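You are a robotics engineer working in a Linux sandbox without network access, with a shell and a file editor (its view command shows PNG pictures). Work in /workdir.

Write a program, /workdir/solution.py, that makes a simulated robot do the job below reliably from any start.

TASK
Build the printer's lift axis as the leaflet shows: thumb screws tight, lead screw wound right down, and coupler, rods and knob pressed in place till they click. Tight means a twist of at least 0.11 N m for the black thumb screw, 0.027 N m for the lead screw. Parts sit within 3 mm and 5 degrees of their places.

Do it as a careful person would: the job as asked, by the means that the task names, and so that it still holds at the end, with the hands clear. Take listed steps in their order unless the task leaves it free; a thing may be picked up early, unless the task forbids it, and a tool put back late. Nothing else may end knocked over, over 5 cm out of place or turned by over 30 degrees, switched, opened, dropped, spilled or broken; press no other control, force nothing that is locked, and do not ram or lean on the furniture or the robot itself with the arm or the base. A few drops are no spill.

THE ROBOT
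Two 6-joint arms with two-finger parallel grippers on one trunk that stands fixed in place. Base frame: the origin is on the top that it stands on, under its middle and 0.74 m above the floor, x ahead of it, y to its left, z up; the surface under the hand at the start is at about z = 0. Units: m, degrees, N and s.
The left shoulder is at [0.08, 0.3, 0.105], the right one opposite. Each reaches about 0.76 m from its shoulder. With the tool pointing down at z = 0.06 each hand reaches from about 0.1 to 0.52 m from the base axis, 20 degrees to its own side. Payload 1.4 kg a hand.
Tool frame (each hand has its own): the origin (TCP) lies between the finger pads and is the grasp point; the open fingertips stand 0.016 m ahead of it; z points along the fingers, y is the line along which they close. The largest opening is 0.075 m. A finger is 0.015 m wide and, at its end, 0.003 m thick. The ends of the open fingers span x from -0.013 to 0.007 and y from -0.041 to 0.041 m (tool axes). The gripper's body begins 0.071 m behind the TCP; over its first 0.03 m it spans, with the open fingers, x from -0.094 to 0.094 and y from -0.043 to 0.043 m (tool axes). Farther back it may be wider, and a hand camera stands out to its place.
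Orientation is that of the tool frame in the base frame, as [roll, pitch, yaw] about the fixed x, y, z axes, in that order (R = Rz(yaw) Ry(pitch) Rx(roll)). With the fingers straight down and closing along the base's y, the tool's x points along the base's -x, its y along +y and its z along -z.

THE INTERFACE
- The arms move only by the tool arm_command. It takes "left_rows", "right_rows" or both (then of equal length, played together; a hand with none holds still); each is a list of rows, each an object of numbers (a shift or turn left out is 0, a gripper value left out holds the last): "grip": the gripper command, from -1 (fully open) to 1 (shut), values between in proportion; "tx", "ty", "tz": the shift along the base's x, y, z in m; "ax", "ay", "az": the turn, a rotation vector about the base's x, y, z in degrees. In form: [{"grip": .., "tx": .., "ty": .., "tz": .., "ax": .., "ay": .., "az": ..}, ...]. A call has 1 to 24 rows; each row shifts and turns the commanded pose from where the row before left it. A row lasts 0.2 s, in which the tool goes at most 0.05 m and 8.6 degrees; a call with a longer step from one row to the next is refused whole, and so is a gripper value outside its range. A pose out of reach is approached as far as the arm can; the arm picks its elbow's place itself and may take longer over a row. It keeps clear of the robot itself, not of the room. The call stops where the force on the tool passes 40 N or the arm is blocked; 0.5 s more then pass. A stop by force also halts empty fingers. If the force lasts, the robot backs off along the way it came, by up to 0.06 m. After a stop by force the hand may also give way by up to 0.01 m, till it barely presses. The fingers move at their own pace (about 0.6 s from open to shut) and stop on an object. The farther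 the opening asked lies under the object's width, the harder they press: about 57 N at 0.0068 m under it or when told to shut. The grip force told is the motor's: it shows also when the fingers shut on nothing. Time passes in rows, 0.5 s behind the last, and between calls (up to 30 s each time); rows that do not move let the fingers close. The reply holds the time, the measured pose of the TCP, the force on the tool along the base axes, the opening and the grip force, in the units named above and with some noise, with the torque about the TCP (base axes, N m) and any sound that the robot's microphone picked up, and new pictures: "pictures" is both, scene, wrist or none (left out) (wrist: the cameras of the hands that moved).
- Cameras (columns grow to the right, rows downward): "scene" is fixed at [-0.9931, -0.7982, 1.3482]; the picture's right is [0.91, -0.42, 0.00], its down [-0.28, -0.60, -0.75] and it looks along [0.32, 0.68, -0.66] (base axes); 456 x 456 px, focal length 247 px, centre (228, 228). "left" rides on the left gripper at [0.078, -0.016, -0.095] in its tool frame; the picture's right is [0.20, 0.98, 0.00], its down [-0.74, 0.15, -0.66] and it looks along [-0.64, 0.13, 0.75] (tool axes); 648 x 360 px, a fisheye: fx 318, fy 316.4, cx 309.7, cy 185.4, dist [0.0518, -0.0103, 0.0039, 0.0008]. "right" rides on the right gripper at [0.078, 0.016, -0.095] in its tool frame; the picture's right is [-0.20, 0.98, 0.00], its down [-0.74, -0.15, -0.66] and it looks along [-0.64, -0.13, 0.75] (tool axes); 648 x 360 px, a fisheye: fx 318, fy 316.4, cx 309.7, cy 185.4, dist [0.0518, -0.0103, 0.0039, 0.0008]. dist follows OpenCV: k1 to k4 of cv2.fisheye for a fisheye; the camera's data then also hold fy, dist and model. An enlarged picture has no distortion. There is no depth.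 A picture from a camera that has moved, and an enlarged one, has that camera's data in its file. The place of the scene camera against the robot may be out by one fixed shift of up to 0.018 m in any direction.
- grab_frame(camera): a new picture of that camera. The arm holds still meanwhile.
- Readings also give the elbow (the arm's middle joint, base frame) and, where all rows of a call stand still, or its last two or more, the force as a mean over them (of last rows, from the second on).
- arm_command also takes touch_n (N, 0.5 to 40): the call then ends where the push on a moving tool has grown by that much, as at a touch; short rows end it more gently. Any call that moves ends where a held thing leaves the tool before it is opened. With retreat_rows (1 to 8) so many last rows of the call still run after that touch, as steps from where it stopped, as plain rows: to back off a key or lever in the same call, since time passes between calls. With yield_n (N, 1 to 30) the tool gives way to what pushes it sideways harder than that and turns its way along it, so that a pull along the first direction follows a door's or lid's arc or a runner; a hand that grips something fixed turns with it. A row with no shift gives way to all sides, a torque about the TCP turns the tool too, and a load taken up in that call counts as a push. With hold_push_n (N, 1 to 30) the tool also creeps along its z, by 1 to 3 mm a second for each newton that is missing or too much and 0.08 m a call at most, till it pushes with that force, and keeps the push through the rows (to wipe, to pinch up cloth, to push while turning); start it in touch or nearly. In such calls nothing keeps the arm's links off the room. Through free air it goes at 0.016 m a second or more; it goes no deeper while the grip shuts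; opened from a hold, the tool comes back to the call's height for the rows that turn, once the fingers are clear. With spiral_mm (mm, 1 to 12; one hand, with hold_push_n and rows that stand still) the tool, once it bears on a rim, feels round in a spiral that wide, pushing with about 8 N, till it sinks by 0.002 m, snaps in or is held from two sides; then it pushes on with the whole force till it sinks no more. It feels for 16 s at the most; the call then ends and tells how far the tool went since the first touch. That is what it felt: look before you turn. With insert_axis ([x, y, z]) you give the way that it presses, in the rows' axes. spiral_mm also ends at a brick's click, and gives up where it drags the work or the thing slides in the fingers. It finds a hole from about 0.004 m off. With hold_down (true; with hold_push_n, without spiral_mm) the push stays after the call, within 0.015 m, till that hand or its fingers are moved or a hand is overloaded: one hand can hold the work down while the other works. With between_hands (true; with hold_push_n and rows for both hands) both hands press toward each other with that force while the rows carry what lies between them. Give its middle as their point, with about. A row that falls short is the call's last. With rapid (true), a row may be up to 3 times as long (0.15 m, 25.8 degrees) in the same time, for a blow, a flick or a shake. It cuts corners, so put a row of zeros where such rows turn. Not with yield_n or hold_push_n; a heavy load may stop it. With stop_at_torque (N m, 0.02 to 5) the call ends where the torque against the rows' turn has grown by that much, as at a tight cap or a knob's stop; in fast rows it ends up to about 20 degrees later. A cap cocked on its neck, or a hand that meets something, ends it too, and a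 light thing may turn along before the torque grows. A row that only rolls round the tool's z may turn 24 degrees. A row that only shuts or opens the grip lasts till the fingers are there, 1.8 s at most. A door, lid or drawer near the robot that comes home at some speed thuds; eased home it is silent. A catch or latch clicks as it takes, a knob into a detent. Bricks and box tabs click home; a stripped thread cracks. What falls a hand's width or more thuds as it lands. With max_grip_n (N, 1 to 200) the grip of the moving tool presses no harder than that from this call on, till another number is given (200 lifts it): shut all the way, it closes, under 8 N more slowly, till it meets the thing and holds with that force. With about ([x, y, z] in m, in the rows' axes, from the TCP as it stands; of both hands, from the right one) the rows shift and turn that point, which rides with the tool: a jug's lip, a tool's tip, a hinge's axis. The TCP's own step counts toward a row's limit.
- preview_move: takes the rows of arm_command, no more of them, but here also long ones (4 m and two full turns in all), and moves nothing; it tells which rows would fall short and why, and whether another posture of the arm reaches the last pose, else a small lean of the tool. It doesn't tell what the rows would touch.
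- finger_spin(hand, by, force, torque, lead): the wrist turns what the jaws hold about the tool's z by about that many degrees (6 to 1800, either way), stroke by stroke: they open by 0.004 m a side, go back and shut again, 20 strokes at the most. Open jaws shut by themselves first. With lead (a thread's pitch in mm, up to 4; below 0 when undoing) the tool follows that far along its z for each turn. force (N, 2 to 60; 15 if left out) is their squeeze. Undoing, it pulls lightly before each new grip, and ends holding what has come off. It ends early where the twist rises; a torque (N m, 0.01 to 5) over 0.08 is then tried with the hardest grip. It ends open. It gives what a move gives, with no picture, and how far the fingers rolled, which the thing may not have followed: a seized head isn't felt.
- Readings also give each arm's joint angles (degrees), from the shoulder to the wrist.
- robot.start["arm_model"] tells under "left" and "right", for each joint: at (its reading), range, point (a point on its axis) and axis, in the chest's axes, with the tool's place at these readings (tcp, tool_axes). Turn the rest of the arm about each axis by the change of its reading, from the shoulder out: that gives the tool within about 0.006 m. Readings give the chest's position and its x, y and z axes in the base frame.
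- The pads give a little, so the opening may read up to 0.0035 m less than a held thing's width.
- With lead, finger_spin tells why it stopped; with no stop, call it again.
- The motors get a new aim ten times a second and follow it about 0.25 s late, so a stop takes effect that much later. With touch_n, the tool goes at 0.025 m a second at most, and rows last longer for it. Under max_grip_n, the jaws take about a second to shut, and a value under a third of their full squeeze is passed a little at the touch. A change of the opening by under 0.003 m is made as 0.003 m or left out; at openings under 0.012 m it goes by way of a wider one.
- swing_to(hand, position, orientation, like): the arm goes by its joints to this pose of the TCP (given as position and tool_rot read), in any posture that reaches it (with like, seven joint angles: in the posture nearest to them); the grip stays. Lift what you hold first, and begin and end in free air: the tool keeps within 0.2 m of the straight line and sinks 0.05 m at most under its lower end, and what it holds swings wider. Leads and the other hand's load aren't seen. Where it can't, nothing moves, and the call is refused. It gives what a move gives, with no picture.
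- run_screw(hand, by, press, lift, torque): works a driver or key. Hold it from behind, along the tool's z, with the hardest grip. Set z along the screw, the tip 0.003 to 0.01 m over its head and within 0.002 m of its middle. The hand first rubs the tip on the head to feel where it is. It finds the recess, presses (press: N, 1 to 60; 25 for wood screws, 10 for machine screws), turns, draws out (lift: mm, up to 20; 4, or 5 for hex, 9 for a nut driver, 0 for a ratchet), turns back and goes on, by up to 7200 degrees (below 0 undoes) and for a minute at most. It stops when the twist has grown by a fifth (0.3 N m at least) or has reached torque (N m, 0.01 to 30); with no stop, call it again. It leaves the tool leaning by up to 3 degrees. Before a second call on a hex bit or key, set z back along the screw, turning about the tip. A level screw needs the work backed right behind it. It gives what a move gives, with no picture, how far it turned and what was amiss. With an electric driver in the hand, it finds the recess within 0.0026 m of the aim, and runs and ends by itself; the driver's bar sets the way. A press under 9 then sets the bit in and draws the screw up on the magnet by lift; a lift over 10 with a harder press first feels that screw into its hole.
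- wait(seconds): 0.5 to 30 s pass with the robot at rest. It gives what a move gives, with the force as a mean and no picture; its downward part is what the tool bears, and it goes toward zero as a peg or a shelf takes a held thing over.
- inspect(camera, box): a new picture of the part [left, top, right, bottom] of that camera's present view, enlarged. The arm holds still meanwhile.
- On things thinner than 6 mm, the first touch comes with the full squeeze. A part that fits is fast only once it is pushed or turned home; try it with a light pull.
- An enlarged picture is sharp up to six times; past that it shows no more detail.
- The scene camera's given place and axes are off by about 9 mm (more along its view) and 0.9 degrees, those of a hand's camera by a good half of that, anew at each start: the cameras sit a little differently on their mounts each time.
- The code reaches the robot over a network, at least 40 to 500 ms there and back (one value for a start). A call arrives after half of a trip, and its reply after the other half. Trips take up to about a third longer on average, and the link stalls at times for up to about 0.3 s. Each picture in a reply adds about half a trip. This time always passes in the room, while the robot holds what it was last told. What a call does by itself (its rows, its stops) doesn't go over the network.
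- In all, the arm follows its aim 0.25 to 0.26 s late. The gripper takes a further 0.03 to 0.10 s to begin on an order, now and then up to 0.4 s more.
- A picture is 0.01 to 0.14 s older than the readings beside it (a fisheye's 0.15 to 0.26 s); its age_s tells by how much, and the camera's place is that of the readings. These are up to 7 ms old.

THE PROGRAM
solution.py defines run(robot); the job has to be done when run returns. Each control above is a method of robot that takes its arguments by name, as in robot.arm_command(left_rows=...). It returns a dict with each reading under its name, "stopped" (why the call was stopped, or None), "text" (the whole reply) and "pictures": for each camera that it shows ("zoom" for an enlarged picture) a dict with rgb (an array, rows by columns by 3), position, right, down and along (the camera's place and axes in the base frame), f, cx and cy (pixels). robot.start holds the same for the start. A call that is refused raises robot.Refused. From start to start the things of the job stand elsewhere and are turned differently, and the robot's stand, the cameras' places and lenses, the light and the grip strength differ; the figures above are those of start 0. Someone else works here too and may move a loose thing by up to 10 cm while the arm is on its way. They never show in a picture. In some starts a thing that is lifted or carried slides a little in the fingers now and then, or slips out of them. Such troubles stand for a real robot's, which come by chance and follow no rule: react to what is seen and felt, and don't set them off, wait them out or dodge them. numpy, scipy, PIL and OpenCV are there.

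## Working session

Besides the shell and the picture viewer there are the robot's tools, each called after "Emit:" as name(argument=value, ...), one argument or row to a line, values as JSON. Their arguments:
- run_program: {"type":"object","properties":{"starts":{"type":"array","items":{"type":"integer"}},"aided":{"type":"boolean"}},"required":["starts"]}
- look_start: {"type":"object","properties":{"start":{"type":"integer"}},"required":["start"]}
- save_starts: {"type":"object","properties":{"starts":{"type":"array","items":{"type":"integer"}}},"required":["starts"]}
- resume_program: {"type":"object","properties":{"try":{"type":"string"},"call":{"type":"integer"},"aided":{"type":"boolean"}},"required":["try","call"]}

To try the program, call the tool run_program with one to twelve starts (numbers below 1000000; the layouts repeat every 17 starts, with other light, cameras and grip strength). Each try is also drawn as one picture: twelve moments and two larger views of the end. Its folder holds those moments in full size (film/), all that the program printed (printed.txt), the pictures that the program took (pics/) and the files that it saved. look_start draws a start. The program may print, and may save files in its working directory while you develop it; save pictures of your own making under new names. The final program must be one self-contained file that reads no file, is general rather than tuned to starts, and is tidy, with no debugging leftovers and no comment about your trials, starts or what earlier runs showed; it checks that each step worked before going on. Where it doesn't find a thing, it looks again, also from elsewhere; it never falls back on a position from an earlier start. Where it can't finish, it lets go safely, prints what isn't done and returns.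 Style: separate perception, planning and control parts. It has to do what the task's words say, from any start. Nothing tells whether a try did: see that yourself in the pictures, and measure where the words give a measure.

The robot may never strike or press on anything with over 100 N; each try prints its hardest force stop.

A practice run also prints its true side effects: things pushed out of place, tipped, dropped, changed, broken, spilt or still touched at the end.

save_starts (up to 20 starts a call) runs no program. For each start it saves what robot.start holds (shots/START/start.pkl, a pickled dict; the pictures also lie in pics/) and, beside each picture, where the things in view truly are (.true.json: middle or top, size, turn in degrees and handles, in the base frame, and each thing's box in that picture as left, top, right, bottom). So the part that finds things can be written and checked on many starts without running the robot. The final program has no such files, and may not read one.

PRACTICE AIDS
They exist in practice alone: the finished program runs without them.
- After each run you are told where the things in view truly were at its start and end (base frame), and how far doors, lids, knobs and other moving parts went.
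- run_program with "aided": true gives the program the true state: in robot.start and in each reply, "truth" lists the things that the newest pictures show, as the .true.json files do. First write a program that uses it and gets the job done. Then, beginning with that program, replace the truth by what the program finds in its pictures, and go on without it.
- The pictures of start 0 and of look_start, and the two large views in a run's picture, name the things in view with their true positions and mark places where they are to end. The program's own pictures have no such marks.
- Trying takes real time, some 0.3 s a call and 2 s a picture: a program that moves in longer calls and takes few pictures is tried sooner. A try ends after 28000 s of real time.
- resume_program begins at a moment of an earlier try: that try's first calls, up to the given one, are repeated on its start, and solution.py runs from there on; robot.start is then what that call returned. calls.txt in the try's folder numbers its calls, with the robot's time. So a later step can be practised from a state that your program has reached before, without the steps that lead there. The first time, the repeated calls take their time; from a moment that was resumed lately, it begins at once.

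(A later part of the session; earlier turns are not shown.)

```bash
cd /workdir/dev; cat src/h_control.py src/j_job.py
```

```text
# ======================================================================================
# Control
# ======================================================================================

class Setback(Exception):
    """Something did not go as planned; the step may be tried again."""


class Link:
    """Talks to the robot and keeps its newest readings."""

    def __init__(self, robot, belief):
        self.robot, self.belief = robot, belief
        self.readings, self.clicks = {}, 0
        self.take(robot.start)

    def take(self, reply):
        self.readings.update(reply)
        self.clicks += any(line.startswith('heard') and ('snap' in line or 'click' in line) for line in reply['text'].splitlines())
        for hand in HANDS:
            if hand + '_position' in reply:
                q = solve_joints(hand, self.read_pose(hand))
                coarse = joints_of(hand, reply[hand + '_joint angles'])
                self.belief.note_joints(hand, q if np.abs(q - coarse).max() < 0.5 else coarse)
        return reply

    def call(self, control, **arguments):
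        try:
            reply = getattr(self.robot, control)(**arguments)
        except self.robot.Refused as refusal:
            self.belief.shyness += 0.005 * ('body' in str(refusal))
            raise Setback(f'{control} was refused: {refusal}') from refusal
        TRACE('call', control=control, arguments=arguments, reply=reply)
        return self.take(reply)

    def picture(self, hand, box=None):
        if box is None:
            return self.call('grab_frame', camera=hand)['pictures'][hand]
        return self.call('inspect', camera=hand, box=box)['pictures']['zoom']

    def read_pose(self, hand):
        axes = Rotation.from_euler('xyz', self.readings[hand + '_tool_rot'], degrees=True).as_matrix()
        return frame(axes, self.readings[hand + '_position'])

    def opening(self, hand):
        return self.readings[hand + '_gripper_width']

    def force(self, hand):
        return np.array(self.readings[hand + '_wrist_force'])

    def clock(self):
        return self.readings['clock']


def row_between(A, B):
    shift_, turn_ = B[:3, 3] - A[:3, 3], np.degrees(to_twist(frame(B[:3, :3] @ A[:3, :3].T))[3:])
    return dict(zip(('tx', 'ty', 'tz', 'ax', 'ay', 'az'), map(float, np.r_[shift_, turn_])))


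def grip_for(opening):
    return float(np.clip(1 - opening / 0.0378, -1, 1)) if opening < FULL_OPENING - 0.001 else -1.0


class Arm:
    """Moves one hand to true poses.

    The joints are springs with friction, so each is aimed ahead by its slack and by what the load
    and the wanted push bend it."""

    USUAL_SLACK = np.array([0.2, 0.3, 0.45, 0.38, 0.36, 0.4])
    USUAL_TRAIL = np.array([0.0, 0.17, -0.3, 0.12, -0.1, 0.0])

    def __init__(self, link, belief, hand):
        self.link, self.belief, self.hand = link, belief, hand
        self.aim = belief.reading[hand].copy()
        self.trail, self.slack = self.USUAL_TRAIL.copy(), self.USUAL_SLACK.copy()
        self.weight = self.push = 0.0

    def joints(self):
        return self.belief.true_joints(self.hand)

    def pose(self):
        return self.belief.pose(self.hand)

    def opening(self):
        return self.link.opening(self.hand)

    def carry(self, weight):
        self.weight = self.belief.load[self.hand] = weight

    def send(self, aims, grip=None, rest=0, **options):
        """Plays one row for each aim of the joints; gives the last reply."""
        poses = tool_at(self.hand, np.vstack([self.aim, aims]))
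        rows = [row_between(A, B) for A, B in zip(poses, poses[1:])] + [{} for _ in range(rest)]
        if grip is not None:
            rows[0]['grip'] = grip
        for first in range(0, len(rows), 24):
            reply = self.link.call('arm_command', **{self.hand + '_rows': rows[first:first + 24]}, **options)
            if 'out of reach' in reply['text']:
                self.find_aim()
                return {**reply, 'stopped': 'a pose was out of reach'}
            if reply['stopped']:
                self.lose_aim()
                return reply
        self.aim = aims[-1].copy()
        return reply

    def lose_aim(self):
        self.aim, self.push = self.belief.reading[self.hand].copy(), 0.0
        self.belief.load[self.hand] = self.weight

    def find_aim(self):
        """Sets the motors' aim to where the arm stands."""
        self.lose_aim()
        self.link.call('swing_to', hand=self.hand, position=self.link.readings[self.hand + '_position'],
                       orientation=self.link.readings[self.hand + '_tool_rot'], like=self.link.readings[self.hand + '_joint angles'])

    def follow(self, path, pace=1.0, grip=None, rest=1, push=None, twist=0.0, **options):
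        """Goes through true postures from where the arm stands.

        A push (N, downward) is given where the hand touches something, a twist (N m) turns it about the vertical."""
        path = np.vstack([self.joints(), path])
        start = self.belief.reading[self.hand]
        fine = np.linspace(0, len(path) - 1, max(40, 4 * len(path)))
        path = np.c_[tuple(np.interp(fine, np.arange(len(path)), joint) for joint in path.T)]
        ahead = path[np.minimum(np.arange(len(path)) + 10, len(path) - 1)]
        behind = path[np.maximum(np.arange(len(path)) - (30 if len(fine) == 40 else 10), 0)]
        way = np.where(np.abs(ahead - behind) > 0.025, np.sign(ahead - behind), 0.0)
        pushes = np.interp(np.arange(len(path)), [0, 39], [self.push, push or 0.0])
        self.push = push or 0.0
        self.belief.load[self.hand] = self.weight - self.push
        readings = self.belief.readings_for(self.hand, path, np.where(way == 0, self.belief.play[self.hand], way))
        bend = yielding(self.hand, path, self.weight - pushes)
        bend -= twist * joint_twists(chain(self.hand, path[-1]))[5] / STIFFNESS
        aims = np.clip(readings + self.trail + way * self.slack - bend, LOWEST - [0, 0, 20, 0, 0, 0], HIGHEST)
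        reply = self.send(self.paced(aims, pace), grip, rest, **options)
        if push is None:
            if reply['stopped']:
                raise Setback(f'the {self.hand} arm stopped: {reply["stopped"]}')
            self.learn_friction(way[-1], self.belief.reading[self.hand] - start, readings[-1] - start)
        return reply

    def paced(self, aims, pace):
        """Picks the aims that make rows of even length, with a gentle start and end."""
        aims = np.vstack([np.linspace(self.aim, aims[0], 12), aims[1:]])
        poses = tool_at(self.hand, aims)
        steps = np.linalg.norm(np.diff(poses[:, :3, 3], axis=0), axis=1) / 0.042
        turns = np.linalg.norm(np.diff(poses[:, :3, :3], axis=0), axis=(1, 2)) / np.sqrt(2) / np.radians(7.4)
        rows = np.r_[0, np.cumsum(np.maximum(steps, turns) / pace + 1e-9)]
        count = int(np.ceil(rows[-1]))
        lengths = np.r_[0.6, np.ones(count - 1), 0.4] if rows[-1] > 0.6 else np.ones(1)
        marks = np.cumsum(lengths) / lengths.sum() * rows[-1]
        return np.c_[tuple(np.interp(marks, rows, joint) for joint in aims.T)]

    def learn_friction(self, way, went, asked):
        short = np.clip(asked - went, -0.7, 0.7)
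        stuck = np.abs(went) < 0.05
        short = np.where(stuck, way * np.minimum(np.abs(asked), 0.15), short)
        self.trail = np.clip(self.trail + 0.3 * short, self.USUAL_TRAIL - 1.2, self.USUAL_TRAIL + 1.2)
        self.slack = np.clip(self.slack + 0.05 * way * short, 0.3 * self.USUAL_SLACK, 2 * self.USUAL_SLACK)

    def line(self, goal, point=(0, 0, 0)):
        """Postures that carry a point of the tool straight to where it lies at the goal pose."""
        at = shift(*point)
        A, B = self.pose() @ at, goal @ at
        twist = to_twist(inverse(A) @ B)
        count = 1 + int(max(norm(twist[:3]) / 0.006, np.degrees(norm(twist[3:])) / 3))
        return self.postures([between(A, B, share) @ inverse(at) for share in np.arange(1, count + 1) / count])

    def postures(self, poses):
        path = self.belief.solve(self.hand, np.array(poses))
        beyond = np.maximum(LOWEST - path, path - HIGHEST) + self.belief.errors[self.hand][0] * np.sign(-path)
        if not (beyond < 3).all() or np.abs(np.diff(np.vstack([self.joints(), path]), axis=0)).max() > 40:
            raise Setback('a pose is out of reach')
        return path

    def glide(self, goal, point=(0, 0, 0), pace=0.5, **options):
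        return self.follow(self.line(goal, point), pace, **options)

    def miss(self, goal, point):
        return apply(self.pose(), point) - apply(goal, point)

    def settle(self, goal, point=(0, 0, 0), within=0.0005, tries=10):
        """Corrects the pose till a point of the tool is over its place; gives the sideways miss."""
        for attempt in range(tries):
            miss = self.miss(goal, point)
            TRACE('settle', miss=(miss * 1e3).round(1), dq=(self.joints() - self.belief.solve(self.hand, goal)).round(2))
            if norm(miss * [1, 1, 0.4]) < within * (1 + 0.1 * attempt) and norm(to_twist(inverse(goal) @ self.pose())[3:]) < 0.015:
                break
            self.glide(goal, point, rest=0)
        TRACE('settled', q=self.belief.reading[self.hand], F=self.link.force(self.hand))
        return norm(self.miss(goal, point)[:2])

    def grip(self, opening, force=None):
        limit = {} if force is None else {'max_grip_n': force}
        return self.link.call('arm_command', **{self.hand + '_rows': [{'grip': grip_for(opening)}]}, **limit)


# ======================================================================================
# The job
# ======================================================================================

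TRIES = 14
MISHAPS = (Setback, ArithmeticError, LookupError, ValueError)


class Job:
    """The steps of the leaflet, each checked and tried again after a setback."""

    def __init__(self, robot):
        self.belief = Belief()
        self.link = Link(robot, self.belief)
        self.eyes, self.planner = Eyes(self.link, self.belief), Planner(self.link, self.belief)
        self.hands = Hands(self.link, self.belief, self.eyes, self.planner)
        self.finder = Finder(self.hands)
        self.cameras, self.clicked, self.lost = [], set(), []
        self.steps = [('find the parts', self.finder.survey), ('turn the foot into reach', self.ready_foot)]
        for name in SEATS:
            self.steps.append((f'fit the {name}', self.fit, name))
            if name == 'screw 2':
                self.steps += [('run screw 1 in', self.tighten, 'screw 1', 1), ('tighten screw 2', self.tighten, 'screw 2', 3),
                               ('tighten screw 1', self.tighten, 'screw 1', 3)]
            if name == 'lead screw':
                self.steps.append(('wind the lead screw down', self.wind_down, name))

    def run(self):
        try:
            while self.steps:
                TRACE('step', title=self.steps[0][0], job=self)
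                self.persist(*self.steps[0][1:])
                self.steps.pop(0)
            print('The lift axis is built.')
        except MISHAPS as mishap:
            print(f'Stopped, as {mishap}. Not done:', ', '.join(step[0] for step in self.steps))
        self.withdraw()

    # ---- Setbacks

    def persist(self, action, *arguments):
        mishap, self.belief.unlucky = None, {hand: [] for hand in HANDS}
        for attempt in range(TRIES):
            try:
                if mishap:
                    self.recover(mishap, attempt)
                return action(*arguments)
            except MISHAPS as new:
                mishap = new
                TRACE('mishap', error=new)
                for hand in HANDS:
                    self.belief.unlucky[hand].append(self.belief.true_joints(hand))
        raise mishap

    def recover(self, mishap, attempt):
        """Finds what has been dropped or moved, and sets a part down whose grasp does not serve."""
        for hand in HANDS:
            self.hands.arms[hand].find_aim()
            name = self.hands.dropped(hand)
            if name:
                self.note_fall(name)
                self.hands.open_to(hand, self.hands.hold[hand].width + SPARE_TO_LEAVE)
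        if isinstance(mishap, Missing):
            self.lost.append(mishap.name)
        while self.lost:
            self.finder.refind(self.lost[0])
            self.lost = [name for name in self.lost if name != self.lost[0]]
        if isinstance(mishap, BadGrasp) or attempt % 3 == 0:
            for hand in HANDS:
                self.set_down(hand)

    def note_fall(self, name):
        """A part that slips out right above its seat is first looked for there."""
        self.lost.append(name)
        if name in SEATS:
            seat, pose = SEATS[name], self.belief.relative('foot', name)[0]
            if norm((pose - seat.pose)[:2, 3]) < 0.006:
                self.belief.put(name, 'foot', moved(seat.pose, seat.rest * Z), spread([0.7, 0.7, 2], 1))

    def set_down(self, hand):
        name = self.belief.held_by(hand)
        if name:
            self.put(hand, name, self.planner.refuge(hand, name, self.hands.hold[hand]))

    def withdraw(self):
        """Empties the hands and takes them clear of the work."""
        for action, hand in itertools.product((self.set_down, self.hands.park), HANDS):
            try:
                self.hands.arms[hand].find_aim()
                self.hands.dropped(hand)
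                action(hand)
            except MISHAPS as mishap:
                print(f'The {hand} hand is not clear, as {mishap}.')

    # ---- Steps

    def ready_foot(self):
        """Shifts and turns the foot a little where the hands could not reach all seats."""
        hand = self.belief.parent['foot']
        if hand in HANDS:
            self.set_down(hand)
        site, takes = self.planner.foot_site(), self.planner.takes('foot', self.belief.pose('foot'), hold_of('foot'))
        move = site is not None and self.planner.direct('foot', takes, Seat(site, parent='base'))
        TRACE('site', site=site is not None and (site[:2, 3].round(3), round(yaw_of(site))), move=move and move.cost)
        if move:
            self.hands.take('foot', move)
            self.put(move.hand, 'foot', move.seat)
            if not self.finder.sight('foot'):
                raise Missing('foot')

    def fit(self, name):
        seat = SEATS[name]
        if name not in self.belief.local:
            raise Missing(name)
        if not self.sits(name):
            self.clicked.discard(name)
            self.put(self.fetch(name), name, seat)
            self.check(name)
        if seat.push and name not in self.clicked:
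            self.press(name)
            self.check(name)
            if name not in self.clicked:
                raise Setback(f'the {name} does not click')

    def sits(self, name):
        """Whether a part lies on its seat as it should before it is pressed or wound."""
        if self.belief.parent[name] != 'foot':
            return False
        off, angle = self.planner.misfit(name)
        loose = name not in self.clicked and SEATS[name].rest > 0
        return norm(off[:2]) < 0.003 + 0.004 * loose and -0.004 < off[2] < 0.003 + SEATS[name].rest * loose and angle < 4 + 3 * loose

    def check(self, name):
        seen = self.eyes.track(self.cameras, name, SEATED_DOUBTS) or self.finder.sight(name, SEATED_DOUBTS)
        TRACE('check', name=name, seen=seen, off=self.planner.misfit(name)[0] * 1e3, angle=self.planner.misfit(name)[1])
        if not seen:
            raise Missing(name)
        if name == 'coupler' and name not in self.clicked:
            self.finder.tell_ends(name)
        if not self.sits(name):
            raise Setback(f'the {name} does not sit in its place')

    def fetch(self, name):
        """Gets a part into a hand that can bring it to its seat; gives that hand."""
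        for _ in range(4):
            if self.belief.parent[name] in HANDS:
                return self.belief.parent[name]
            move = self.planner.transfer(name)
            part, move = (name, move) if move else self.planner.clearing(name) or (name, None)
            if move is None:
                raise Missing(name)
            TRACE('move', name=part, hand=move.hand, cost=move.cost, tilt=180 - lean_of(move.grasp), pinch=apply(move.grasp, PINCH), relay=move.seat is not SEATS[name] and move.seat.pose[:3, 3].round(3).tolist())
            self.hands.take(part, move)
            if move.seat is not SEATS[name]:
                self.put(move.hand, part, move.seat)
        raise Setback(f'the {name} does not come into a good grasp')

    def put(self, hand, name, seat):
        fitting = Fitting(self.hands, hand, name, seat)
        fitting.arrive()
        fitting.lower()
        self.finish(fitting)

    def press(self, name):
        move = self.planner.pressing(name, SEATS[name])
        if move is None:
            raise Setback(f'no hand can press the {name}')
        TRACE('pressing', name=name, hand=move.hand, cost=move.cost, tilt=180 - lean_of(move.grasp), pinch=apply(move.grasp, PINCH))
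        self.hands.grasp(name, move)
        self.finish(Fitting(self.hands, move.hand, name, SEATS[name], in_place=True))

    def finish(self, fitting):
        try:
            if fitting.seat.push:
                fitting.press()
        finally:
            if fitting.seat.push and fitting.clicked():
                self.clicked.add(fitting.name)
            self.cameras = fitting.cameras
            fitting.release()

    def tighten(self, name, stops):
        self.fit(name)
        with Winding(self.hands, name) as winding:
            winding.till_stopped(stops)
        self.cameras = winding.cameras
        self.belief.loosen(name, spread([0.1, 0.1, 1.5], 0.1))
        self.check(name)
        if winding.height() > 0.002:
            raise Setback(f'the {name} has stopped short of the strap')

    def wind_down(self, name):
        self.fit(name)
        with Winding(self.hands, name) as winding:
            winding.till_slipping()
        if not self.finder.gauge(name, winding.cameras[::-1]):
            raise Setback(f'the thread of the {name} is not to be seen')
        if winding.height() > 0.003:
            raise Setback(f'the {name} has stopped short of its place')
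        self.belief.put(name, 'foot', SEATS[name].pose, spread(0.3, 0.1))


def run(robot):
    Job(robot).run()
```

```bash
cd /workdir/dev; cat src/i_skills.py
```

```text
# Joint angles of the left arm, high above everything, from which its camera sees its side of the table.
SURVEY_POSTURES = np.array([[-24, -14, 93, 79, 15, -52], [-52, -26, 101, 77, 27, -58], [-28, 4, 68, 67, 28, -107],
                            [10, -30, 96, 77, 11, -71], [45, -35, 113, 75, 43, -101], [65, -5, 99, 71, 37, -105],
                            [52, -1, 77, 83, -11, 103], [10, -36, 96, 82, -32, 105]], float)
PARKED = np.array([42.0, -26, 100, 78, 0, 0])
UNSEEN = [Block(shift(0.3, 0, 0.09), (1, 1, 0.09)), Block(shift(0.68, 0, 0.14), (0.3, 1, 0.135))]


def pecks_for(name):
    """Small changes of a part's pose by which it is tried at a narrow place, in their order."""
    near, far = ([shift(radius * np.cos(a), radius * np.sin(a)) for a in np.radians([0, 180, 90, 270]) + radius / MM]
                 for radius in (1.3 * MM, 2.4 * MM))
    turns = [turn(Z, angle) for angle in (1.6, -1.6, 3, -3) if symmetry_of(name)]
    return [np.eye(4)] * 2 + turns[:2] + near + turns[2:] + far


def mirrored(hand, q):
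    return q * [SIDE[hand], 1, 1, 1, SIDE[hand], SIDE[hand]]


class Hands:
    """What the two arms can do with the parts."""

    def __init__(self, link, belief, eyes, planner):
        self.link, self.belief, self.eyes, self.planner = link, belief, eyes, planner
        self.arms, self.hold = {hand: Arm(link, belief, hand) for hand in HANDS}, {}

    # ---- Getting about

    def travel(self, hand, q, berth=0.018):
        arm = self.arms[hand]
        space = self.planner.space(hand)
        for share in (1.0, 0.55, 0.25):
            route = space.route(arm.joints(), q, share * berth)
            if route is not None:
                for posture in route:
                    arm.follow([posture], min(0.6 if self.belief.held_by(hand) else 1.0, 2 * share), rest=int(np.array_equal(posture, q)))
                return
        raise NoWay(f'the {hand} arm finds no free way')

    def rise(self, hand):
        """Lifts a hand from where it stands at the start, clear of what may be between its fingers."""
        arm = self.arms[hand]
        start = arm.pose()
        x, y = start[:2, 3]
        for place, tilt, pace in (((x, y, 0.14), 3, 0.5), ((x - 0.01, y, 0.23), 23, 1), ((min(x, 0.26), y, 0.23), 23, 1)):
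            arm.glide(shift(*place) @ turn(Y, -tilt) @ frame(start[:3, :3]), pace=pace, rest=0)

    def assume(self, hand, posture):
        """Goes high above the table to a posture that is given for the left arm."""
        offsets = self.belief.errors[hand][0]
        q = np.clip(mirrored(hand, posture), LOWEST + offsets + 3, HIGHEST + offsets - 3)
        if np.abs(q - self.arms[hand].joints()).max() > 6:
            self.travel(hand, q, 0.025)

    def park(self, hand):
        self.assume(hand, PARKED)

    def approach(self, hand, poses):
        """Goes to the first of these tool poses, with the other arm out of the way of them all."""
        q = self.belief.solve(hand, np.array(poses))
        if np.isnan(q).any():
            raise Setback('a pose is out of reach')
        mine, other = self.planner.body(hand, q), self.planner.body(OTHER[hand])
        if (cdist(mine[0], other[0]) - mine[1][:, None] - other[1]).min() < 0.04:
            self.park(OTHER[hand])
        try:
            self.travel(hand, q[0])
        except NoWay:
            self.park(OTHER[hand])
            self.travel(hand, q[0])

    def take_post(self, hand, postures, costs):
        """Goes to the best of some postures that can be reached; tells whether there was one."""
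        for best in np.argsort(costs)[:4]:
            if self.planner.space(hand).route(self.arms[hand].joints(), postures[best]) is not None:
                self.travel(hand, postures[best])
                return True
        return False

    def watch(self, hand, target, others_postures, along=None):
        """Points a hand's camera at a spot, clear of where the other arm will work; tells whether it could."""
        self.open_wide(hand)
        for way in (along, None) if along is not None else (None,):
            if self.take_post(hand, *self.planner.lookouts(hand, target, (0.22, 0.28, 0.35, 0.43), (20, 32, 45, 58), others_postures, along=way)):
                self.open_wide(hand)
                return True
        return False

    # ---- Taking and leaving

    def open_to(self, hand, opening):
        if abs(self.arms[hand].opening() - opening) > 0.0025:
            self.arms[hand].grip(opening, 200)

    def open_wide(self, hand):
        """Gets empty fingers out of their camera's view, if there is room."""
        if self.planner.space(hand, opening=FULL_OPENING).clearance(self.arms[hand].joints())[0] > 0.008:
            self.open_to(hand, FULL_OPENING)

    def take(self, name, move):
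        arm, lift = self.arms[move.hand], self.planner.lift_for(name)
        self.grasp(name, move)
        arm.carry(WEIGHTS.get(kind_of(name), 0.2))
        arm.glide(moved(arm.pose(), lift * Z), pace=0.4)

    def grasp(self, name, move):
        hand, arm, hold, spin = move.hand, self.arms[move.hand], move.hold, move.spin
        for _ in range(4):
            self.belief.reframe(name, spin)
            planned, doubts = self.belief.pose(name) @ move.grasp, resting_doubts(name, self.belief.pose(name))
            self.approach(hand, [hold.backed(planned), planned])
            self.open_to(hand, hold.width + hold.spare)
            seen = self.eyes.track([hand], name, doubts)
            if seen is False:
                raise Missing(name)
            goal = self.belief.pose(name) @ move.grasp
            if norm(goal[:3, 3] - planned[:3, 3]) < 0.008 and angle_between(goal[:3, 1], planned[:3, 1]) < 10:
                break
            (cost,), (spin,) = self.planner.taking(hand, name, self.belief.pose(name), hold, move.grasp[None])
            if cost == np.inf:
                raise Setback(f'the {name} has moved')
        else:
            raise Setback(f'the {name} does not lie still')
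        arm.glide(hold.backed(goal, 0.35), PINCH)
        if self.eyes.track([hand], name, doubts[:2] if is_lying(self.belief.pose(name)) or not seen else doubts[:1]) is False:
            arm.glide(hold.backed(goal), PINCH)
            raise Missing(name)
        self.close_on(hand, name, hold, move.grasp)

    def close_on(self, hand, name, hold, grasp):
        arm, goal = self.arms[hand], self.belief.pose(name) @ grasp
        arm.glide(goal, PINCH, pace=0.3)
        arm.settle(goal, PINCH, 0.0007)
        arm.grip(0.0, 200)
        TRACE('gripped', name=name, w=arm.opening(), miss=(arm.miss(goal, PINCH) * 1e3).round(1))
        self.hold[hand] = hold
        if not self.holds(hand):
            self.open_to(hand, hold.width + hold.spare)
            arm.glide(hold.backed(goal), PINCH)
            raise Missing(name)
        self.belief.hang(name, hand)
        self.belief.reframe(name, grasp @ inverse(squared(grasp)))
        grasp = squared(grasp)
        self.belief.loosen(name, carried(grasp, spread([0.5, 2, 0.3], [2, 1, 2], PINCH)))
        self.belief.constrain(hand, name, inverse(grasp), np.linalg.inv(carried(grasp, spread([99, 0.25, 99], [0.3, 99, 0.3], PINCH))))

    def holds(self, hand):
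        width = self.hold[hand].width
        return -min(0.0045, 0.6 * width) < self.arms[hand].opening() - width < 0.0012

    def let_go(self, hand, name, parent):
        arm = self.arms[hand]
        arm.grip(self.hold[hand].width + SPARE_TO_LEAVE, 200)
        self.belief.hang(name, parent)
        arm.carry(0.0)
        arm.glide(self.hold[hand].backed(arm.pose()))

    def dropped(self, hand):
        """The part that has slipped out of a hand, if any."""
        name = self.belief.held_by(hand)
        if name:
            self.link.call('wait', seconds=1.0)
            if self.arms[hand].opening() < 0.5 * self.hold[hand].width:
                self.belief.hang(name, 'base')
                self.arms[hand].carry(0.0)
                return name
        return None


class NoWay(Setback):
    """An arm is hemmed in."""


class BadGrasp(Setback):
    """A part has to be set down and taken anew."""


class Missing(Setback):
    """A part is not where it was thought to be."""

    def __init__(self, name):
        super().__init__(f'the {name} is not where it was')
        self.name = name


def resting_doubts(name, pose):
    """By how much a part at rest may have shifted and turned about the vertical: a little, more, and more yet if it can roll."""
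    if symmetry_of(name) or is_lying(pose):
        turns = np.array([0.02, 0.02, 1.0])
    else:
        turns = np.array([0.5, 0.5, 0.02]) if kind_of(name) in ('rod', 'lead screw', 'screw') else np.full(3, 0.02)
    level = inverse(pose) @ frame(origin=apply(pose, heart_of(name)))
    doubts = [carried(level, spread([size, size, 0.05], turns * size)) for size in (1.0, 6.0)]
    if is_lying(pose) and not symmetry_of(name):
        doubts.append(carried(level @ turn(Z, heading(pose[:3, 2])), spread([6, 18, 0.05], turns * 14)))
    return doubts


class Fitting:
    """Brings one held part onto its seat, watched by both cameras."""

    def __init__(self, hands, hand, name, seat, in_place=False):
        self.hands, self.belief, self.eyes, self.link = hands, hands.belief, hands.eyes, hands.link
        self.hand, self.arm, self.name, self.seat = hand, hands.arms[hand], name, seat
        self.grasp, self.offset, self.cameras = inverse(self.belief.local[name]), np.eye(4), [hand]
        self.clicks = self.link.clicks
        if in_place:
            pose = self.belief.relative(seat.parent, name)[0]
            self.goal, self.lowest = seat.pose @ turn(Z, yaw_of(inverse(seat.pose) @ pose)), 0.0
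            return
        cost, spins, heights = hands.planner.leaving(hand, name, seat, hands.hold[hand], self.grasp[None])
        if not np.isfinite(cost[0]):
            raise BadGrasp(f'the {name} cannot reach its place in this grasp')
        self.goal, self.lowest = seat.pose @ spins[0], heights[0]

    def place(self):
        """The pose that the part is to have: its seat, shifted as its guides are."""
        pose = self.belief.pose(self.seat.parent) @ self.goal
        strays = [apply(self.belief.pose(guide) - self.belief.pose('foot') @ SEATS[guide].pose, top_of(guide))
                  for guide in self.seat.guides]
        return moved(pose, np.mean(strays, 0) * [1, 1, 0]) if strays else pose

    def tool(self, height):
        return moved(self.place() @ self.offset, height * Z) @ inverse(self.belief.local[self.name])

    def tip(self):
        return self.belief.local[self.name][:3, 3]

    def height(self):
        return self.belief.pose(self.name)[2, 3] - self.place()[2, 3]

    def go(self, height, pace=0.4, **options):
        reply = self.arm.glide(self.tool(height), self.tip(), pace, **options)
        if not self.hands.holds(self.hand):
            raise Setback(f'the {self.name} is not in the fingers as it was')
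        return reply

    def arrive(self):
        stations = [self.tool(height) for height in (self.seat.top + HOVER, self.lowest)]
        stations.append(self.hands.hold[self.hand].backed(stations[-1]))
        target = self.place()[:3, 3] + (self.seat.top + 0.006) * Z
        along = stations[0][:3, 1] if is_long(self.name) else None
        postures = self.belief.solve(self.hand, np.array(stations))
        if self.seat.parent != 'base' and self.hands.watch(OTHER[self.hand], target, postures, along):
            self.cameras.append(OTHER[self.hand])
        self.hands.approach(self.hand, stations)

    def look(self):
        parent = self.seat.parent
        if parent != 'base' and self.eyes.track(self.cameras[::-1], parent, resting_doubts(parent, np.eye(4))) is False:
            raise Missing(parent)
        for guide in self.seat.guides:
            self.eyes.track(self.cameras, guide, [spread([0.2, 0.2, 0.05], [0.1, 0.1, 0.3 * bool(symmetry_of(guide))])])
        slides = [carried(self.grasp, spread(np.array([1, 0.2, 1]) * size, np.array([0.2, 2, 0.2]) * size, PINCH)) for size in (0.7, 4)]
        self.eyes.track(self.cameras[::-1] if is_long(self.name) else self.cameras, self.name, slides)

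    def enter(self, entry):
        """Feels the part past a narrow place."""
        depth = min(0.006, entry - self.lowest + 0.003)
        for attempt, offset in enumerate(pecks_for(self.name)):
            if attempt:
                self.go(entry + 0.005)
            if attempt < 2 and entry == self.seat.top or attempt == 1:
                self.look()
            self.offset = offset
            self.go(entry + 0.004)
            miss = self.arm.settle(self.tool(entry + 0.002), self.tip())
            if miss > 0.005:
                break
            self.go(entry - depth, 0.12, push=0.0)
            TRACE('enter', name=self.name, attempt=attempt, miss=miss * 1e3, past=(entry - self.height()) * 1e3, F=self.link.force(self.hand))
            if self.height() < entry - min(0.003, entry - self.lowest - 0.001):
                return
        raise Setback(f'the {self.name} does not go in')

    def lower(self):
        """Brings the part down to where it is let go; where that fails, it is drawn out again."""
        try:
            if not len(self.seat.entries):
                self.look()
                self.go(self.lowest + 0.006)
                self.arm.settle(self.tool(self.lowest + 0.004), self.tip())
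            for entry in self.seat.entries[self.seat.entries > self.lowest]:
                self.enter(entry)
            floor = max(self.lowest, self.seat.rest)
            self.go(floor + 0.002, 0.3, push=0.0)
            self.go(floor - 0.002 * (self.lowest <= self.seat.rest), 0.15, push=0.0)
            TRACE('lowered', name=self.name, height=self.height() * 1e3, floor=floor * 1e3, F=self.link.force(self.hand))
            if self.height() > max(floor, self.seat.rest + self.seat.fall) + 0.006:
                raise Setback(f'the {self.name} sticks above its place')
        except Setback:
            if self.hands.holds(self.hand):
                self.arm.glide(moved(self.arm.pose(), max(0.001, self.seat.top + HOVER - self.height()) * Z), pace=0.3)
            raise

    def clicked(self):
        return self.link.clicks > self.clicks

    def press(self):
        """Pushes harder step by step till the part clicks."""
        for push in np.arange(4, min(34, strongest_push(self.hand, self.arm.joints())), 3):
            if self.clicked() or self.go(self.height(), 0.25, push=push, rest=2)['stopped']:
                break
            TRACE('press', push=push, height=self.height() * 1e3, F=self.link.force(self.hand), lat=(self.arm.miss(self.tool(0), self.tip())[:2] * 1e3).round(1))
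        self.go(self.height(), 0.4, push=0.0)

    def release(self):
        """Lets the part go, and notes where it should now lie."""
        try:
            self.hands.let_go(self.hand, self.name, self.seat.parent)
        finally:
            pose = moved(self.goal, self.seat.rest * (not self.clicked()) * Z)
            doubt = spread([0.7, 0.7, 2], [1, 1, 0.01 + bool(symmetry_of(self.name))])
            self.belief.put(self.name, self.seat.parent, pose, doubt if self.seat.parent != 'base' else 4 * resting_doubts(self.name, pose)[0])


class Winding:
    """Turns a screw home stroke by stroke."""

    def __init__(self, hands, name):
        self.hands, self.belief, self.eyes, self.link = hands, hands.belief, hands.eyes, hands.link
        self.name, self.thread = name, SEATS[name].thread
        plan = hands.planner.strokes(name, SEATS[name])
        if plan is None:
            raise Setback(f'no hand can turn the {name}')
        self.hand, self.grasp, self.angles, self.door = plan
        self.arm, self.cameras, self.strokes = hands.arms[self.hand], [self.hand], 0
        self.opening = self.thread.hold.width + self.thread.hold.spare
        hands.hold[self.hand] = self.thread.hold

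    def __enter__(self):
        stations = [self.thread.hold.backed(self.tool(self.door))] + [self.tool(angle) for angle in self.angles[::3]]
        target = apply(self.tool(self.door), PINCH)
        if self.hands.watch(OTHER[self.hand], target, self.belief.solve(self.hand, np.array(stations))):
            self.cameras.append(OTHER[self.hand])
        self.hands.approach(self.hand, stations)
        self.hands.open_to(self.hand, self.opening)
        self.look()
        self.arm.glide(self.tool(self.door), PINCH)
        return self

    def __exit__(self, *_):
        self.hands.open_to(self.hand, self.opening)
        self.swing(self.door)
        self.arm.glide(self.thread.hold.backed(self.arm.pose()))

    def height(self):
        return self.hands.planner.misfit(self.name)[0][2]

    def tool(self, angle, sunk=0.0):
        above = max(0.0, self.height() - self.thread.follow) + sunk
        pinch = apply(self.grasp, PINCH)[2] * Z
        return frame(origin=apply(self.belief.pose(self.name), pinch - above * Z) - pinch) @ turn(Z, angle) @ self.grasp

    def angle(self):
        middle = self.angles.mean()
        return middle + wrap(yaw_of(self.arm.pose() @ inverse(self.grasp)) - middle)

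    def look(self):
        if self.eyes.track(self.cameras, 'foot', resting_doubts('foot', np.eye(4))) is False:
            raise Missing('foot')
        doubts = [spread([0.05, 0.05, size], 0.01) for size in ((0.01,) if is_long(self.name) else (0.6, 4.0))]
        if self.eyes.track(self.cameras, self.name, doubts) is False:
            raise Missing(self.name)

    def arc(self, end):
        start = self.angle()
        return np.linspace(start, end, 2 + int(abs(end - start) / 10))[1:]

    def swing(self, end):
        self.arm.follow(self.arm.postures([self.tool(angle) for angle in self.arc(end)]))

    def stroke(self, **options):
        """Takes a new grip and turns; gives the angle, the twist at its end, and whether something stopped it."""
        self.swing(self.angles[0])
        self.strokes += 1
        if self.strokes % 3 == 0:
            self.look()
        self.arm.settle(self.tool(self.angles[0]), PINCH, 0.0008, 3)
        self.arm.grip(0.0, self.thread.squeeze)
        if not self.hands.holds(self.hand):
            raise Missing(self.name)
        start, angles = self.angle(), self.arc(self.angles[-1])
        sinks = np.minimum(self.thread.pitch * (start - angles) / 360, max(0.0, self.height() + 0.001))
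        reply = self.arm.follow(self.arm.postures([self.tool(*aim) for aim in zip(angles, sinks)]), 0.9, push=0.5, **options)
        turned, twist = start - self.angle(), self.link.readings[self.hand + '_moment'][2]
        self.belief.reframe(self.name, shift(z=-min(sinks[-1], self.thread.pitch * turned / 360)))
        TRACE('stroke', name=self.name, height=self.height() * 1e3, turned=turned, twist=twist, F=self.link.force(self.hand), miss=(self.arm.miss(self.tool(self.angle()), PINCH) * 1e3).round(1))
        self.arm.glide(self.tool(self.angle() + 2), PINCH, push=0.0, rest=0)
        self.arm.grip(self.opening, 200)
        return turned, twist, reply['stopped']

    def degrees_left(self):
        return 360 * max(0.0, self.height()) / self.thread.pitch

    def till_stopped(self, times):
        """Winds till the twist has ended so many strokes in a row."""
        allowance, stops = 1.5 * self.degrees_left() + 1500, 0
        while stops < times:
            turned, _, stopped = self.stroke(stop_at_torque=self.thread.twist)
            stops, allowance = stops + 1 if stopped else 0, allowance - max(turned, 60)
            if allowance < 0:
                raise Setback(f'the {self.name} does not come tight')

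    def till_slipping(self):
        """Winds all the way down and on till the fingers slip on the screw, which they do at more than its twist."""
        left, twists = self.degrees_left(), []
        while left > 0:
            turned, twist, _ = self.stroke()
            left -= max(turned, 20)
            twists.append(twist)
        free, felt = np.median(twists[:-1]) if len(twists) > 3 else 0.0, 0
        for _ in range(5):
            felt += self.stroke()[1] > free + self.thread.twist
            if felt == 2:
                return
        raise Setback(f'the {self.name} does not come tight')


def seat_at(x, y, z, yaw=0.0):
    return shift(x * MM, y * MM, z * MM) @ turn(Z, yaw)


THUMB_THREAD = Thread(0.8, Hold(17, (28, 29.5), spare=9), squeeze=45, twist=0.15, follow=6)
LEAD_THREAD = Thread(8, Hold(8, (128, 120, 112, 104), spare=14, way_out=SIDEWAYS), squeeze=30, twist=0.04)
SEATS = {
    'motor': Seat(seat_at(0, 0, 8), [20]),
    'strap': Seat(seat_at(0, 0, 46, 90), [22, 2], ['motor']),
    'screw 1': Seat(seat_at(0, POST_Y, 36.7), [17.5], ['strap'], rest=5.3, fall=5, thread=THUMB_THREAD),
    'screw 2': Seat(seat_at(0, -POST_Y, 36.7), [17.5], ['strap'], rest=5.3, fall=5, thread=THUMB_THREAD),
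    'coupler': Seat(seat_at(0, 0, 57.5), [10.5], ['motor'], rest=2, push=16),
    'rod 1': Seat(seat_at(ROD_X, 0, 8), [20], rest=2, push=20),
    'rod 2': Seat(seat_at(-ROD_X, 0, 8), [20], rest=2, push=20),
    'sleeve 1': Seat(seat_at(ROD_X, 0, 28), [150], ['rod 1'], fall=46),
    'sleeve 2': Seat(seat_at(-ROD_X, 0, 28), [150], ['rod 2'], fall=46),
    'carriage': Seat(seat_at(0, 0, 88), [90], ['rod 1', 'rod 2'], fall=46),
    'bushing 1': Seat(seat_at(ROD_X, 0, 89), [89, 15], ['rod 1'], fall=10),
    'bushing 2': Seat(seat_at(-ROD_X, 0, 89), [89, 15], ['rod 2'], fall=10),
    'lead screw': Seat(seat_at(0, 0, 70.5), [37.5], ['carriage'], rest=32, thread=LEAD_THREAD),
    'top block': Seat(seat_at(0, 0, 166), [39.5, 12], ['rod 1', 'rod 2', 'lead screw'], fall=5),
    'knob': Seat(seat_at(0, 0, 193.5), [12], ['lead screw'], rest=2, push=16),
}
```

```bash
cd /workdir/dev; cat src/g_plan.py
```

```text
# ======================================================================================
# Planning
# ======================================================================================

class Block:
    """A box or an upright cylinder (in its own frame) that the arms keep clear of."""

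    def __init__(self, pose, half, is_round=False):
        self.pose, self.half, self.is_round = pose, np.array(half, float), is_round
        self.extent = np.abs(pose[:3, :3]) @ self.half

    def distance(self, points):
        over = np.abs((points - self.pose[:3, 3]) @ self.pose[:3, :3])
        if self.is_round:
            over = np.c_[np.hypot(over[:, 0], over[:, 1]) - self.half[0], over[:, 2] - self.half[2]]
        else:
            over -= self.half
        return np.sqrt((np.maximum(over, 0) ** 2).sum(1)) + np.minimum(over.max(1), 0)


class Clutter:
    """All that stands on the table beside the known parts, from its height on each cell of a map."""

    def __init__(self, table):
        self.cell, self.ground = 2 * table.CELL, table.grid[1::2, 1::2] - table.CELL / 2
        self.heights, self.hollows = (cv2.dilate(layer, np.ones((2, 2)))[1::2, 1::2] for layer in table.heights())
        self.low, self.levels = np.r_[self.ground[0, 0], 0.0], np.arange(0, 0.33, self.cell)
        self.extent = (np.r_[self.heights.shape, len(self.levels)] - 1) * self.cell / 2
        self.pose = shift(*self.low + self.extent)
        self.erase(TRUNK, 0.03)

    def erase(self, blocks, margin):
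        """Takes the cells under and round known things out of the clutter."""
        ground = np.c_[self.ground.reshape(-1, 2), np.zeros(self.heights.size)]
        self.heights[np.min([block.distance(ground) for block in blocks], 0).reshape(self.heights.shape) < margin] = 0
        free = (self.heights[..., None] <= self.levels) | (self.levels > 0) & (self.levels < self.hollows[..., None])
        self.field = distance_transform_edt(free) * self.cell - self.cell / 2

    def carve(self, point, radius):
        """Takes a ball out of the clutter."""
        cells = np.moveaxis(np.indices(self.field.shape), 0, -1) * self.cell + self.low
        self.field = np.maximum(self.field, radius - np.linalg.norm(cells - point, axis=-1))

    def distance(self, points):
        return map_coordinates(self.field, ((points - self.low) / self.cell).T, order=1, mode='nearest')


def blocks_of(name, pose):
    found = []
    for solid in shape_of(name):
        low, high = bounds([solid])
        found.append(Block(pose @ shift(*(low + high) / 2), (high - low) / 2, solid.circle is not None))
    return found


TRUNK = [Block(shift(0, 0, 0.25), (0.042, 0.042, 0.25), True),
         Block(np.eye(4), (0.062, 0.062, 0.015), True),
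         *(Block(shift(*shoulder(hand)), (0.044, 0.044, 0.064), True) for hand in HANDS),
         *(Block(shift(*shoulder(hand)), (0.038, 0.102, 0.012)) for hand in HANDS)]
WIDE_BERTH = 0.03
FOOTING = Block(np.eye(4), (0.040, 0.113, 0.081))
BRACKET = Block(shift(0.0134, 0, 0.0326), (0.0284, 0.014, 0.0185))


def guard_gap(hand, q, balls):
    """How far balls on the tool stay outside the room that the robot's own guard keeps free, at these readings."""
    frames = chain(hand, q)
    centres = arm_balls(frames, balls)[0][:, :len(balls)]
    at_shoulder = (centres - shoulder(hand)).reshape(-1, 3)
    slope = np.abs(at_shoulder) @ [0, 0.539, 0.842] - 0.101
    on_bracket = ((centres - frames[:, 0, None, :3, 3]) @ frames[:, 0, :3, :3]).reshape(-1, 3)
    gap = np.min([np.maximum(FOOTING.distance(at_shoulder), slope), BRACKET.distance(on_bracket) - 0.026,
                  np.linalg.norm(centres[..., :2], axis=-1).ravel() - 0.05], 0)
    return (gap.reshape(len(q), -1) - balls[:, 3]).min(1)


def gaps(centres, radii, blocks):
    """How far each ball is from the table and the blocks, up to a wide berth."""
    points, radius = centres.reshape(-1, 3), np.broadcast_to(radii, centres.shape[:-1]).ravel()
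    gap = np.minimum(points[:, 2] - radius, WIDE_BERTH)
    if len(points):
        reach = radius + WIDE_BERTH
        low, high = (points - reach[:, None]).T.copy(), (points + reach[:, None]).T.copy()
        least, most = low.min(1), high.max(1)
        for block in blocks:
            a, b = block.pose[:3, 3] - block.extent, block.pose[:3, 3] + block.extent
            if (b > least).all() and (a < most).all():
                near = np.flatnonzero((low[2] < b[2]) & (low[0] < b[0]) & (high[0] > a[0])
                                      & (low[1] < b[1]) & (high[1] > a[1]))
                gap[near] = np.minimum(gap[near], block.distance(points[near]) - radius[near])
    return gap.reshape(centres.shape[:-1])


def body_balls(belief, hand, q, opening):
    """Balls of an arm at one or more postures, as the other arm must avoid them."""
    fingers = finger_balls(opening)
    centres, radii = arm_balls(belief.links(hand, q), np.vstack([fingers[-26:], fingers[:20:3], hand_balls(hand)]))
    return centres.reshape(-1, 3), np.broadcast_to(radii, centres.shape[:-1]).ravel()


class Space:
    """The room as one arm meets it, with its fingers at some opening and perhaps a part in them."""

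    def __init__(self, belief, hand, blocks, opening, cargo=None, other=None):
        self.belief, self.hand, self.blocks, self.other = belief, hand, blocks + TRUNK, other
        self.fingers = finger_balls(opening)
        self.on_tool = np.vstack([self.fingers, hand_balls(hand)] + ([] if cargo is None else [cargo]))
        self.bare = len(self.fingers) + len(hand_balls(hand))

    def slack(self, q):
        """Degrees left to the nearest joint limit; negative beyond it."""
        reading = q - self.belief.errors[self.hand][0]
        return np.nan_to_num(np.minimum(reading - LOWEST, HIGHEST - reading).min(-1), nan=-90.0)

    def clearance(self, q):
        """The least gap between the arm and anything else, for each posture. The body needs more."""
        q = np.atleast_2d(q)
        centres, radii = arm_balls(self.belief.links(self.hand, q), self.on_tool)
        count = len(self.on_tool)
        moving = np.r_[:count, count + BELOW_ELBOW:len(radii)]
        gap = gaps(centres[:, moving], radii[moving], self.blocks).min(1)
        gap = np.minimum(gap, wrist_reach(q) - 0.055)
        coarse = np.r_[:6, 8:len(self.fingers) - 4:3, len(self.fingers) - 4:count]
        own = count + np.arange(BELOW_ELBOW)
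        apart = np.linalg.norm(centres[:, coarse, None] - centres[:, None, own], axis=-1)
        gap = np.minimum(gap, (apart - radii[coarse, None] - radii[own]).min((1, 2)) - 0.006)
        close = np.flatnonzero(np.minimum(*(np.linalg.norm(centres[:, 0, :2] - axis, axis=1) for axis in (0, shoulder(self.hand)[:2]))) < 0.26)
        if len(close):
            guarded = guard_gap(self.hand, q[close] - self.belief.errors[self.hand][0], self.on_tool[coarse[coarse < self.bare]])
            gap[close] = np.minimum(gap[close], guarded - self.belief.shyness)
        if self.other is not None:
            mine = np.r_[coarse, count + BELOW_ELBOW - 2:len(radii)]
            apart = cdist(centres[:, mine].reshape(-1, 3), self.other[0]) - self.other[1]
            gap = np.minimum(gap, (apart.min(1).reshape(len(q), -1) - radii[mine]).min(1) - 0.02)
        return gap

    def ill_luck(self, q):
        """A cost for postures like those at which something has just gone wrong."""
        away = np.linalg.norm((q[:, None] - np.reshape(self.belief.unlucky[self.hand], (-1, 6))) * JOINT_SWEEP, axis=-1)
        return 0.8 * np.exp(-(away / 0.07) ** 2).sum(1)

    def postures(self, poses, least_slack=2.0):
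        """Joint angles and clearance for tool poses; the clearance is -1 out of reach."""
        q = self.belief.solve(self.hand, poses)
        gap = np.full(q.shape[:-1], -1.0)
        reachable = self.slack(q) >= least_slack
        if reachable.any():
            chosen = q[reachable]
            gap[reachable] = np.concatenate([self.clearance(chosen[i:i + 400]) for i in range(0, len(chosen), 400)])
        return q, gap

    def route(self, start, goal, berth=0.018):
        """Postures that lead from start to goal in straight legs of the joints, or None.

        The way keeps a berth from all things, but near its ends only as much as these have."""
        rng, nodes = np.random.default_rng(0), np.array([start, goal])
        at_ends, blocked, free = self.clearance(nodes) - 0.002, set(), set()

        def clear(q):
            away = cdist(q * JOINT_SWEEP, np.array([start, goal]) * JOINT_SWEEP)
            needed = (at_ends + np.maximum(0, 0.2 * away - 0.008)).min(1)
            return self.clearance(q) >= np.minimum(berth, needed)

        for count in (0, 30, 90, 200):
            stones = self.stepping_stones(start, goal, count, rng)
            nodes = np.vstack([nodes, stones[clear(stones)]]) if len(stones) else nodes
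            lengths = cdist(nodes * JOINT_SWEEP, nodes * JOINT_SWEEP) + 0.03
            for a, b in blocked:
                lengths[a, b] = lengths[b, a] = 0
            for _ in range(200):
                before, way = dijkstra(lengths, indices=1, return_predecessors=True)[1], [0]
                if before[0] < 0:
                    break
                while way[-1] != 1:
                    way.append(before[way[-1]])
                for a, b in zip(way, way[1:]):
                    if (a, b) not in free and not clear(np.linspace(nodes[a], nodes[b], int(lengths[a, b] / 0.012))).all():
                        blocked.add((a, b))
                        lengths[a, b] = lengths[b, a] = 0
                        break
                    free.add((a, b))
                else:
                    return nodes[way[1:]]
        return None

    def stepping_stones(self, start, goal, count, rng):
        """Postures between two others and above them, and some a little way from either."""
        if not count:
            return np.zeros((0, 6))
        share = np.clip(rng.uniform(-0.4, 1.4, (count, 1)), 0, 1)
        lifted = rng.uniform([-25, -50, -40, -45, -20, -25], [25, 5, 25, 20, 20, 25], (count, 6))
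        q = start + share * (goal - start) + lifted * rng.uniform(0.2, 1.2, (count, 1))
        near = []
        for T in self.belief.frames(self.hand, np.array([start, goal]))[:, 6]:
            near += [moved(T, rise * Z) for rise in (0.03, 0.06, 0.1) if count < 50]
            for back, aside, tilt in rng.uniform([0, -0.08, -25], [0.08, 0.03, 25], (count // 6, 3)):
                near.append(T @ shift(aside, 0, -back) @ turn(Y, tilt))
        q = np.vstack([q, self.belief.solve(self.hand, np.array(near))])
        return q[self.slack(q) > 2]


JOINT_SWEEP = np.radians([0.35, 0.4, 0.38, 0.27, 0.2, 0.14])


def viewing_poses(mount, target, distances, elevations, rolls, asides):
    """Tool poses whose camera sees the target from these places, past the fingertips and so many degrees aside."""
    grids = np.meshgrid(distances, elevations, np.arange(0, 360, 12), rolls, (8, 17), asides)
    d, elevation, azimuth, roll, past, aside = (grid.ravel() for grid in grids)
    sight = Rotation.from_euler('ZYX', np.c_[azimuth, elevation, roll], degrees=True)
    axis = sight * Rotation.from_euler('YZ', np.c_[-past, aside], degrees=True)
    camera = np.tile(np.eye(4), (len(d), 1, 1))
    camera[:, :3, :3] = axis.as_matrix() @ np.c_[Y, Z, X]
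    camera[:, :3, 3] = target - d[:, None] * sight.apply(X)
    return camera @ inverse(mount)
```

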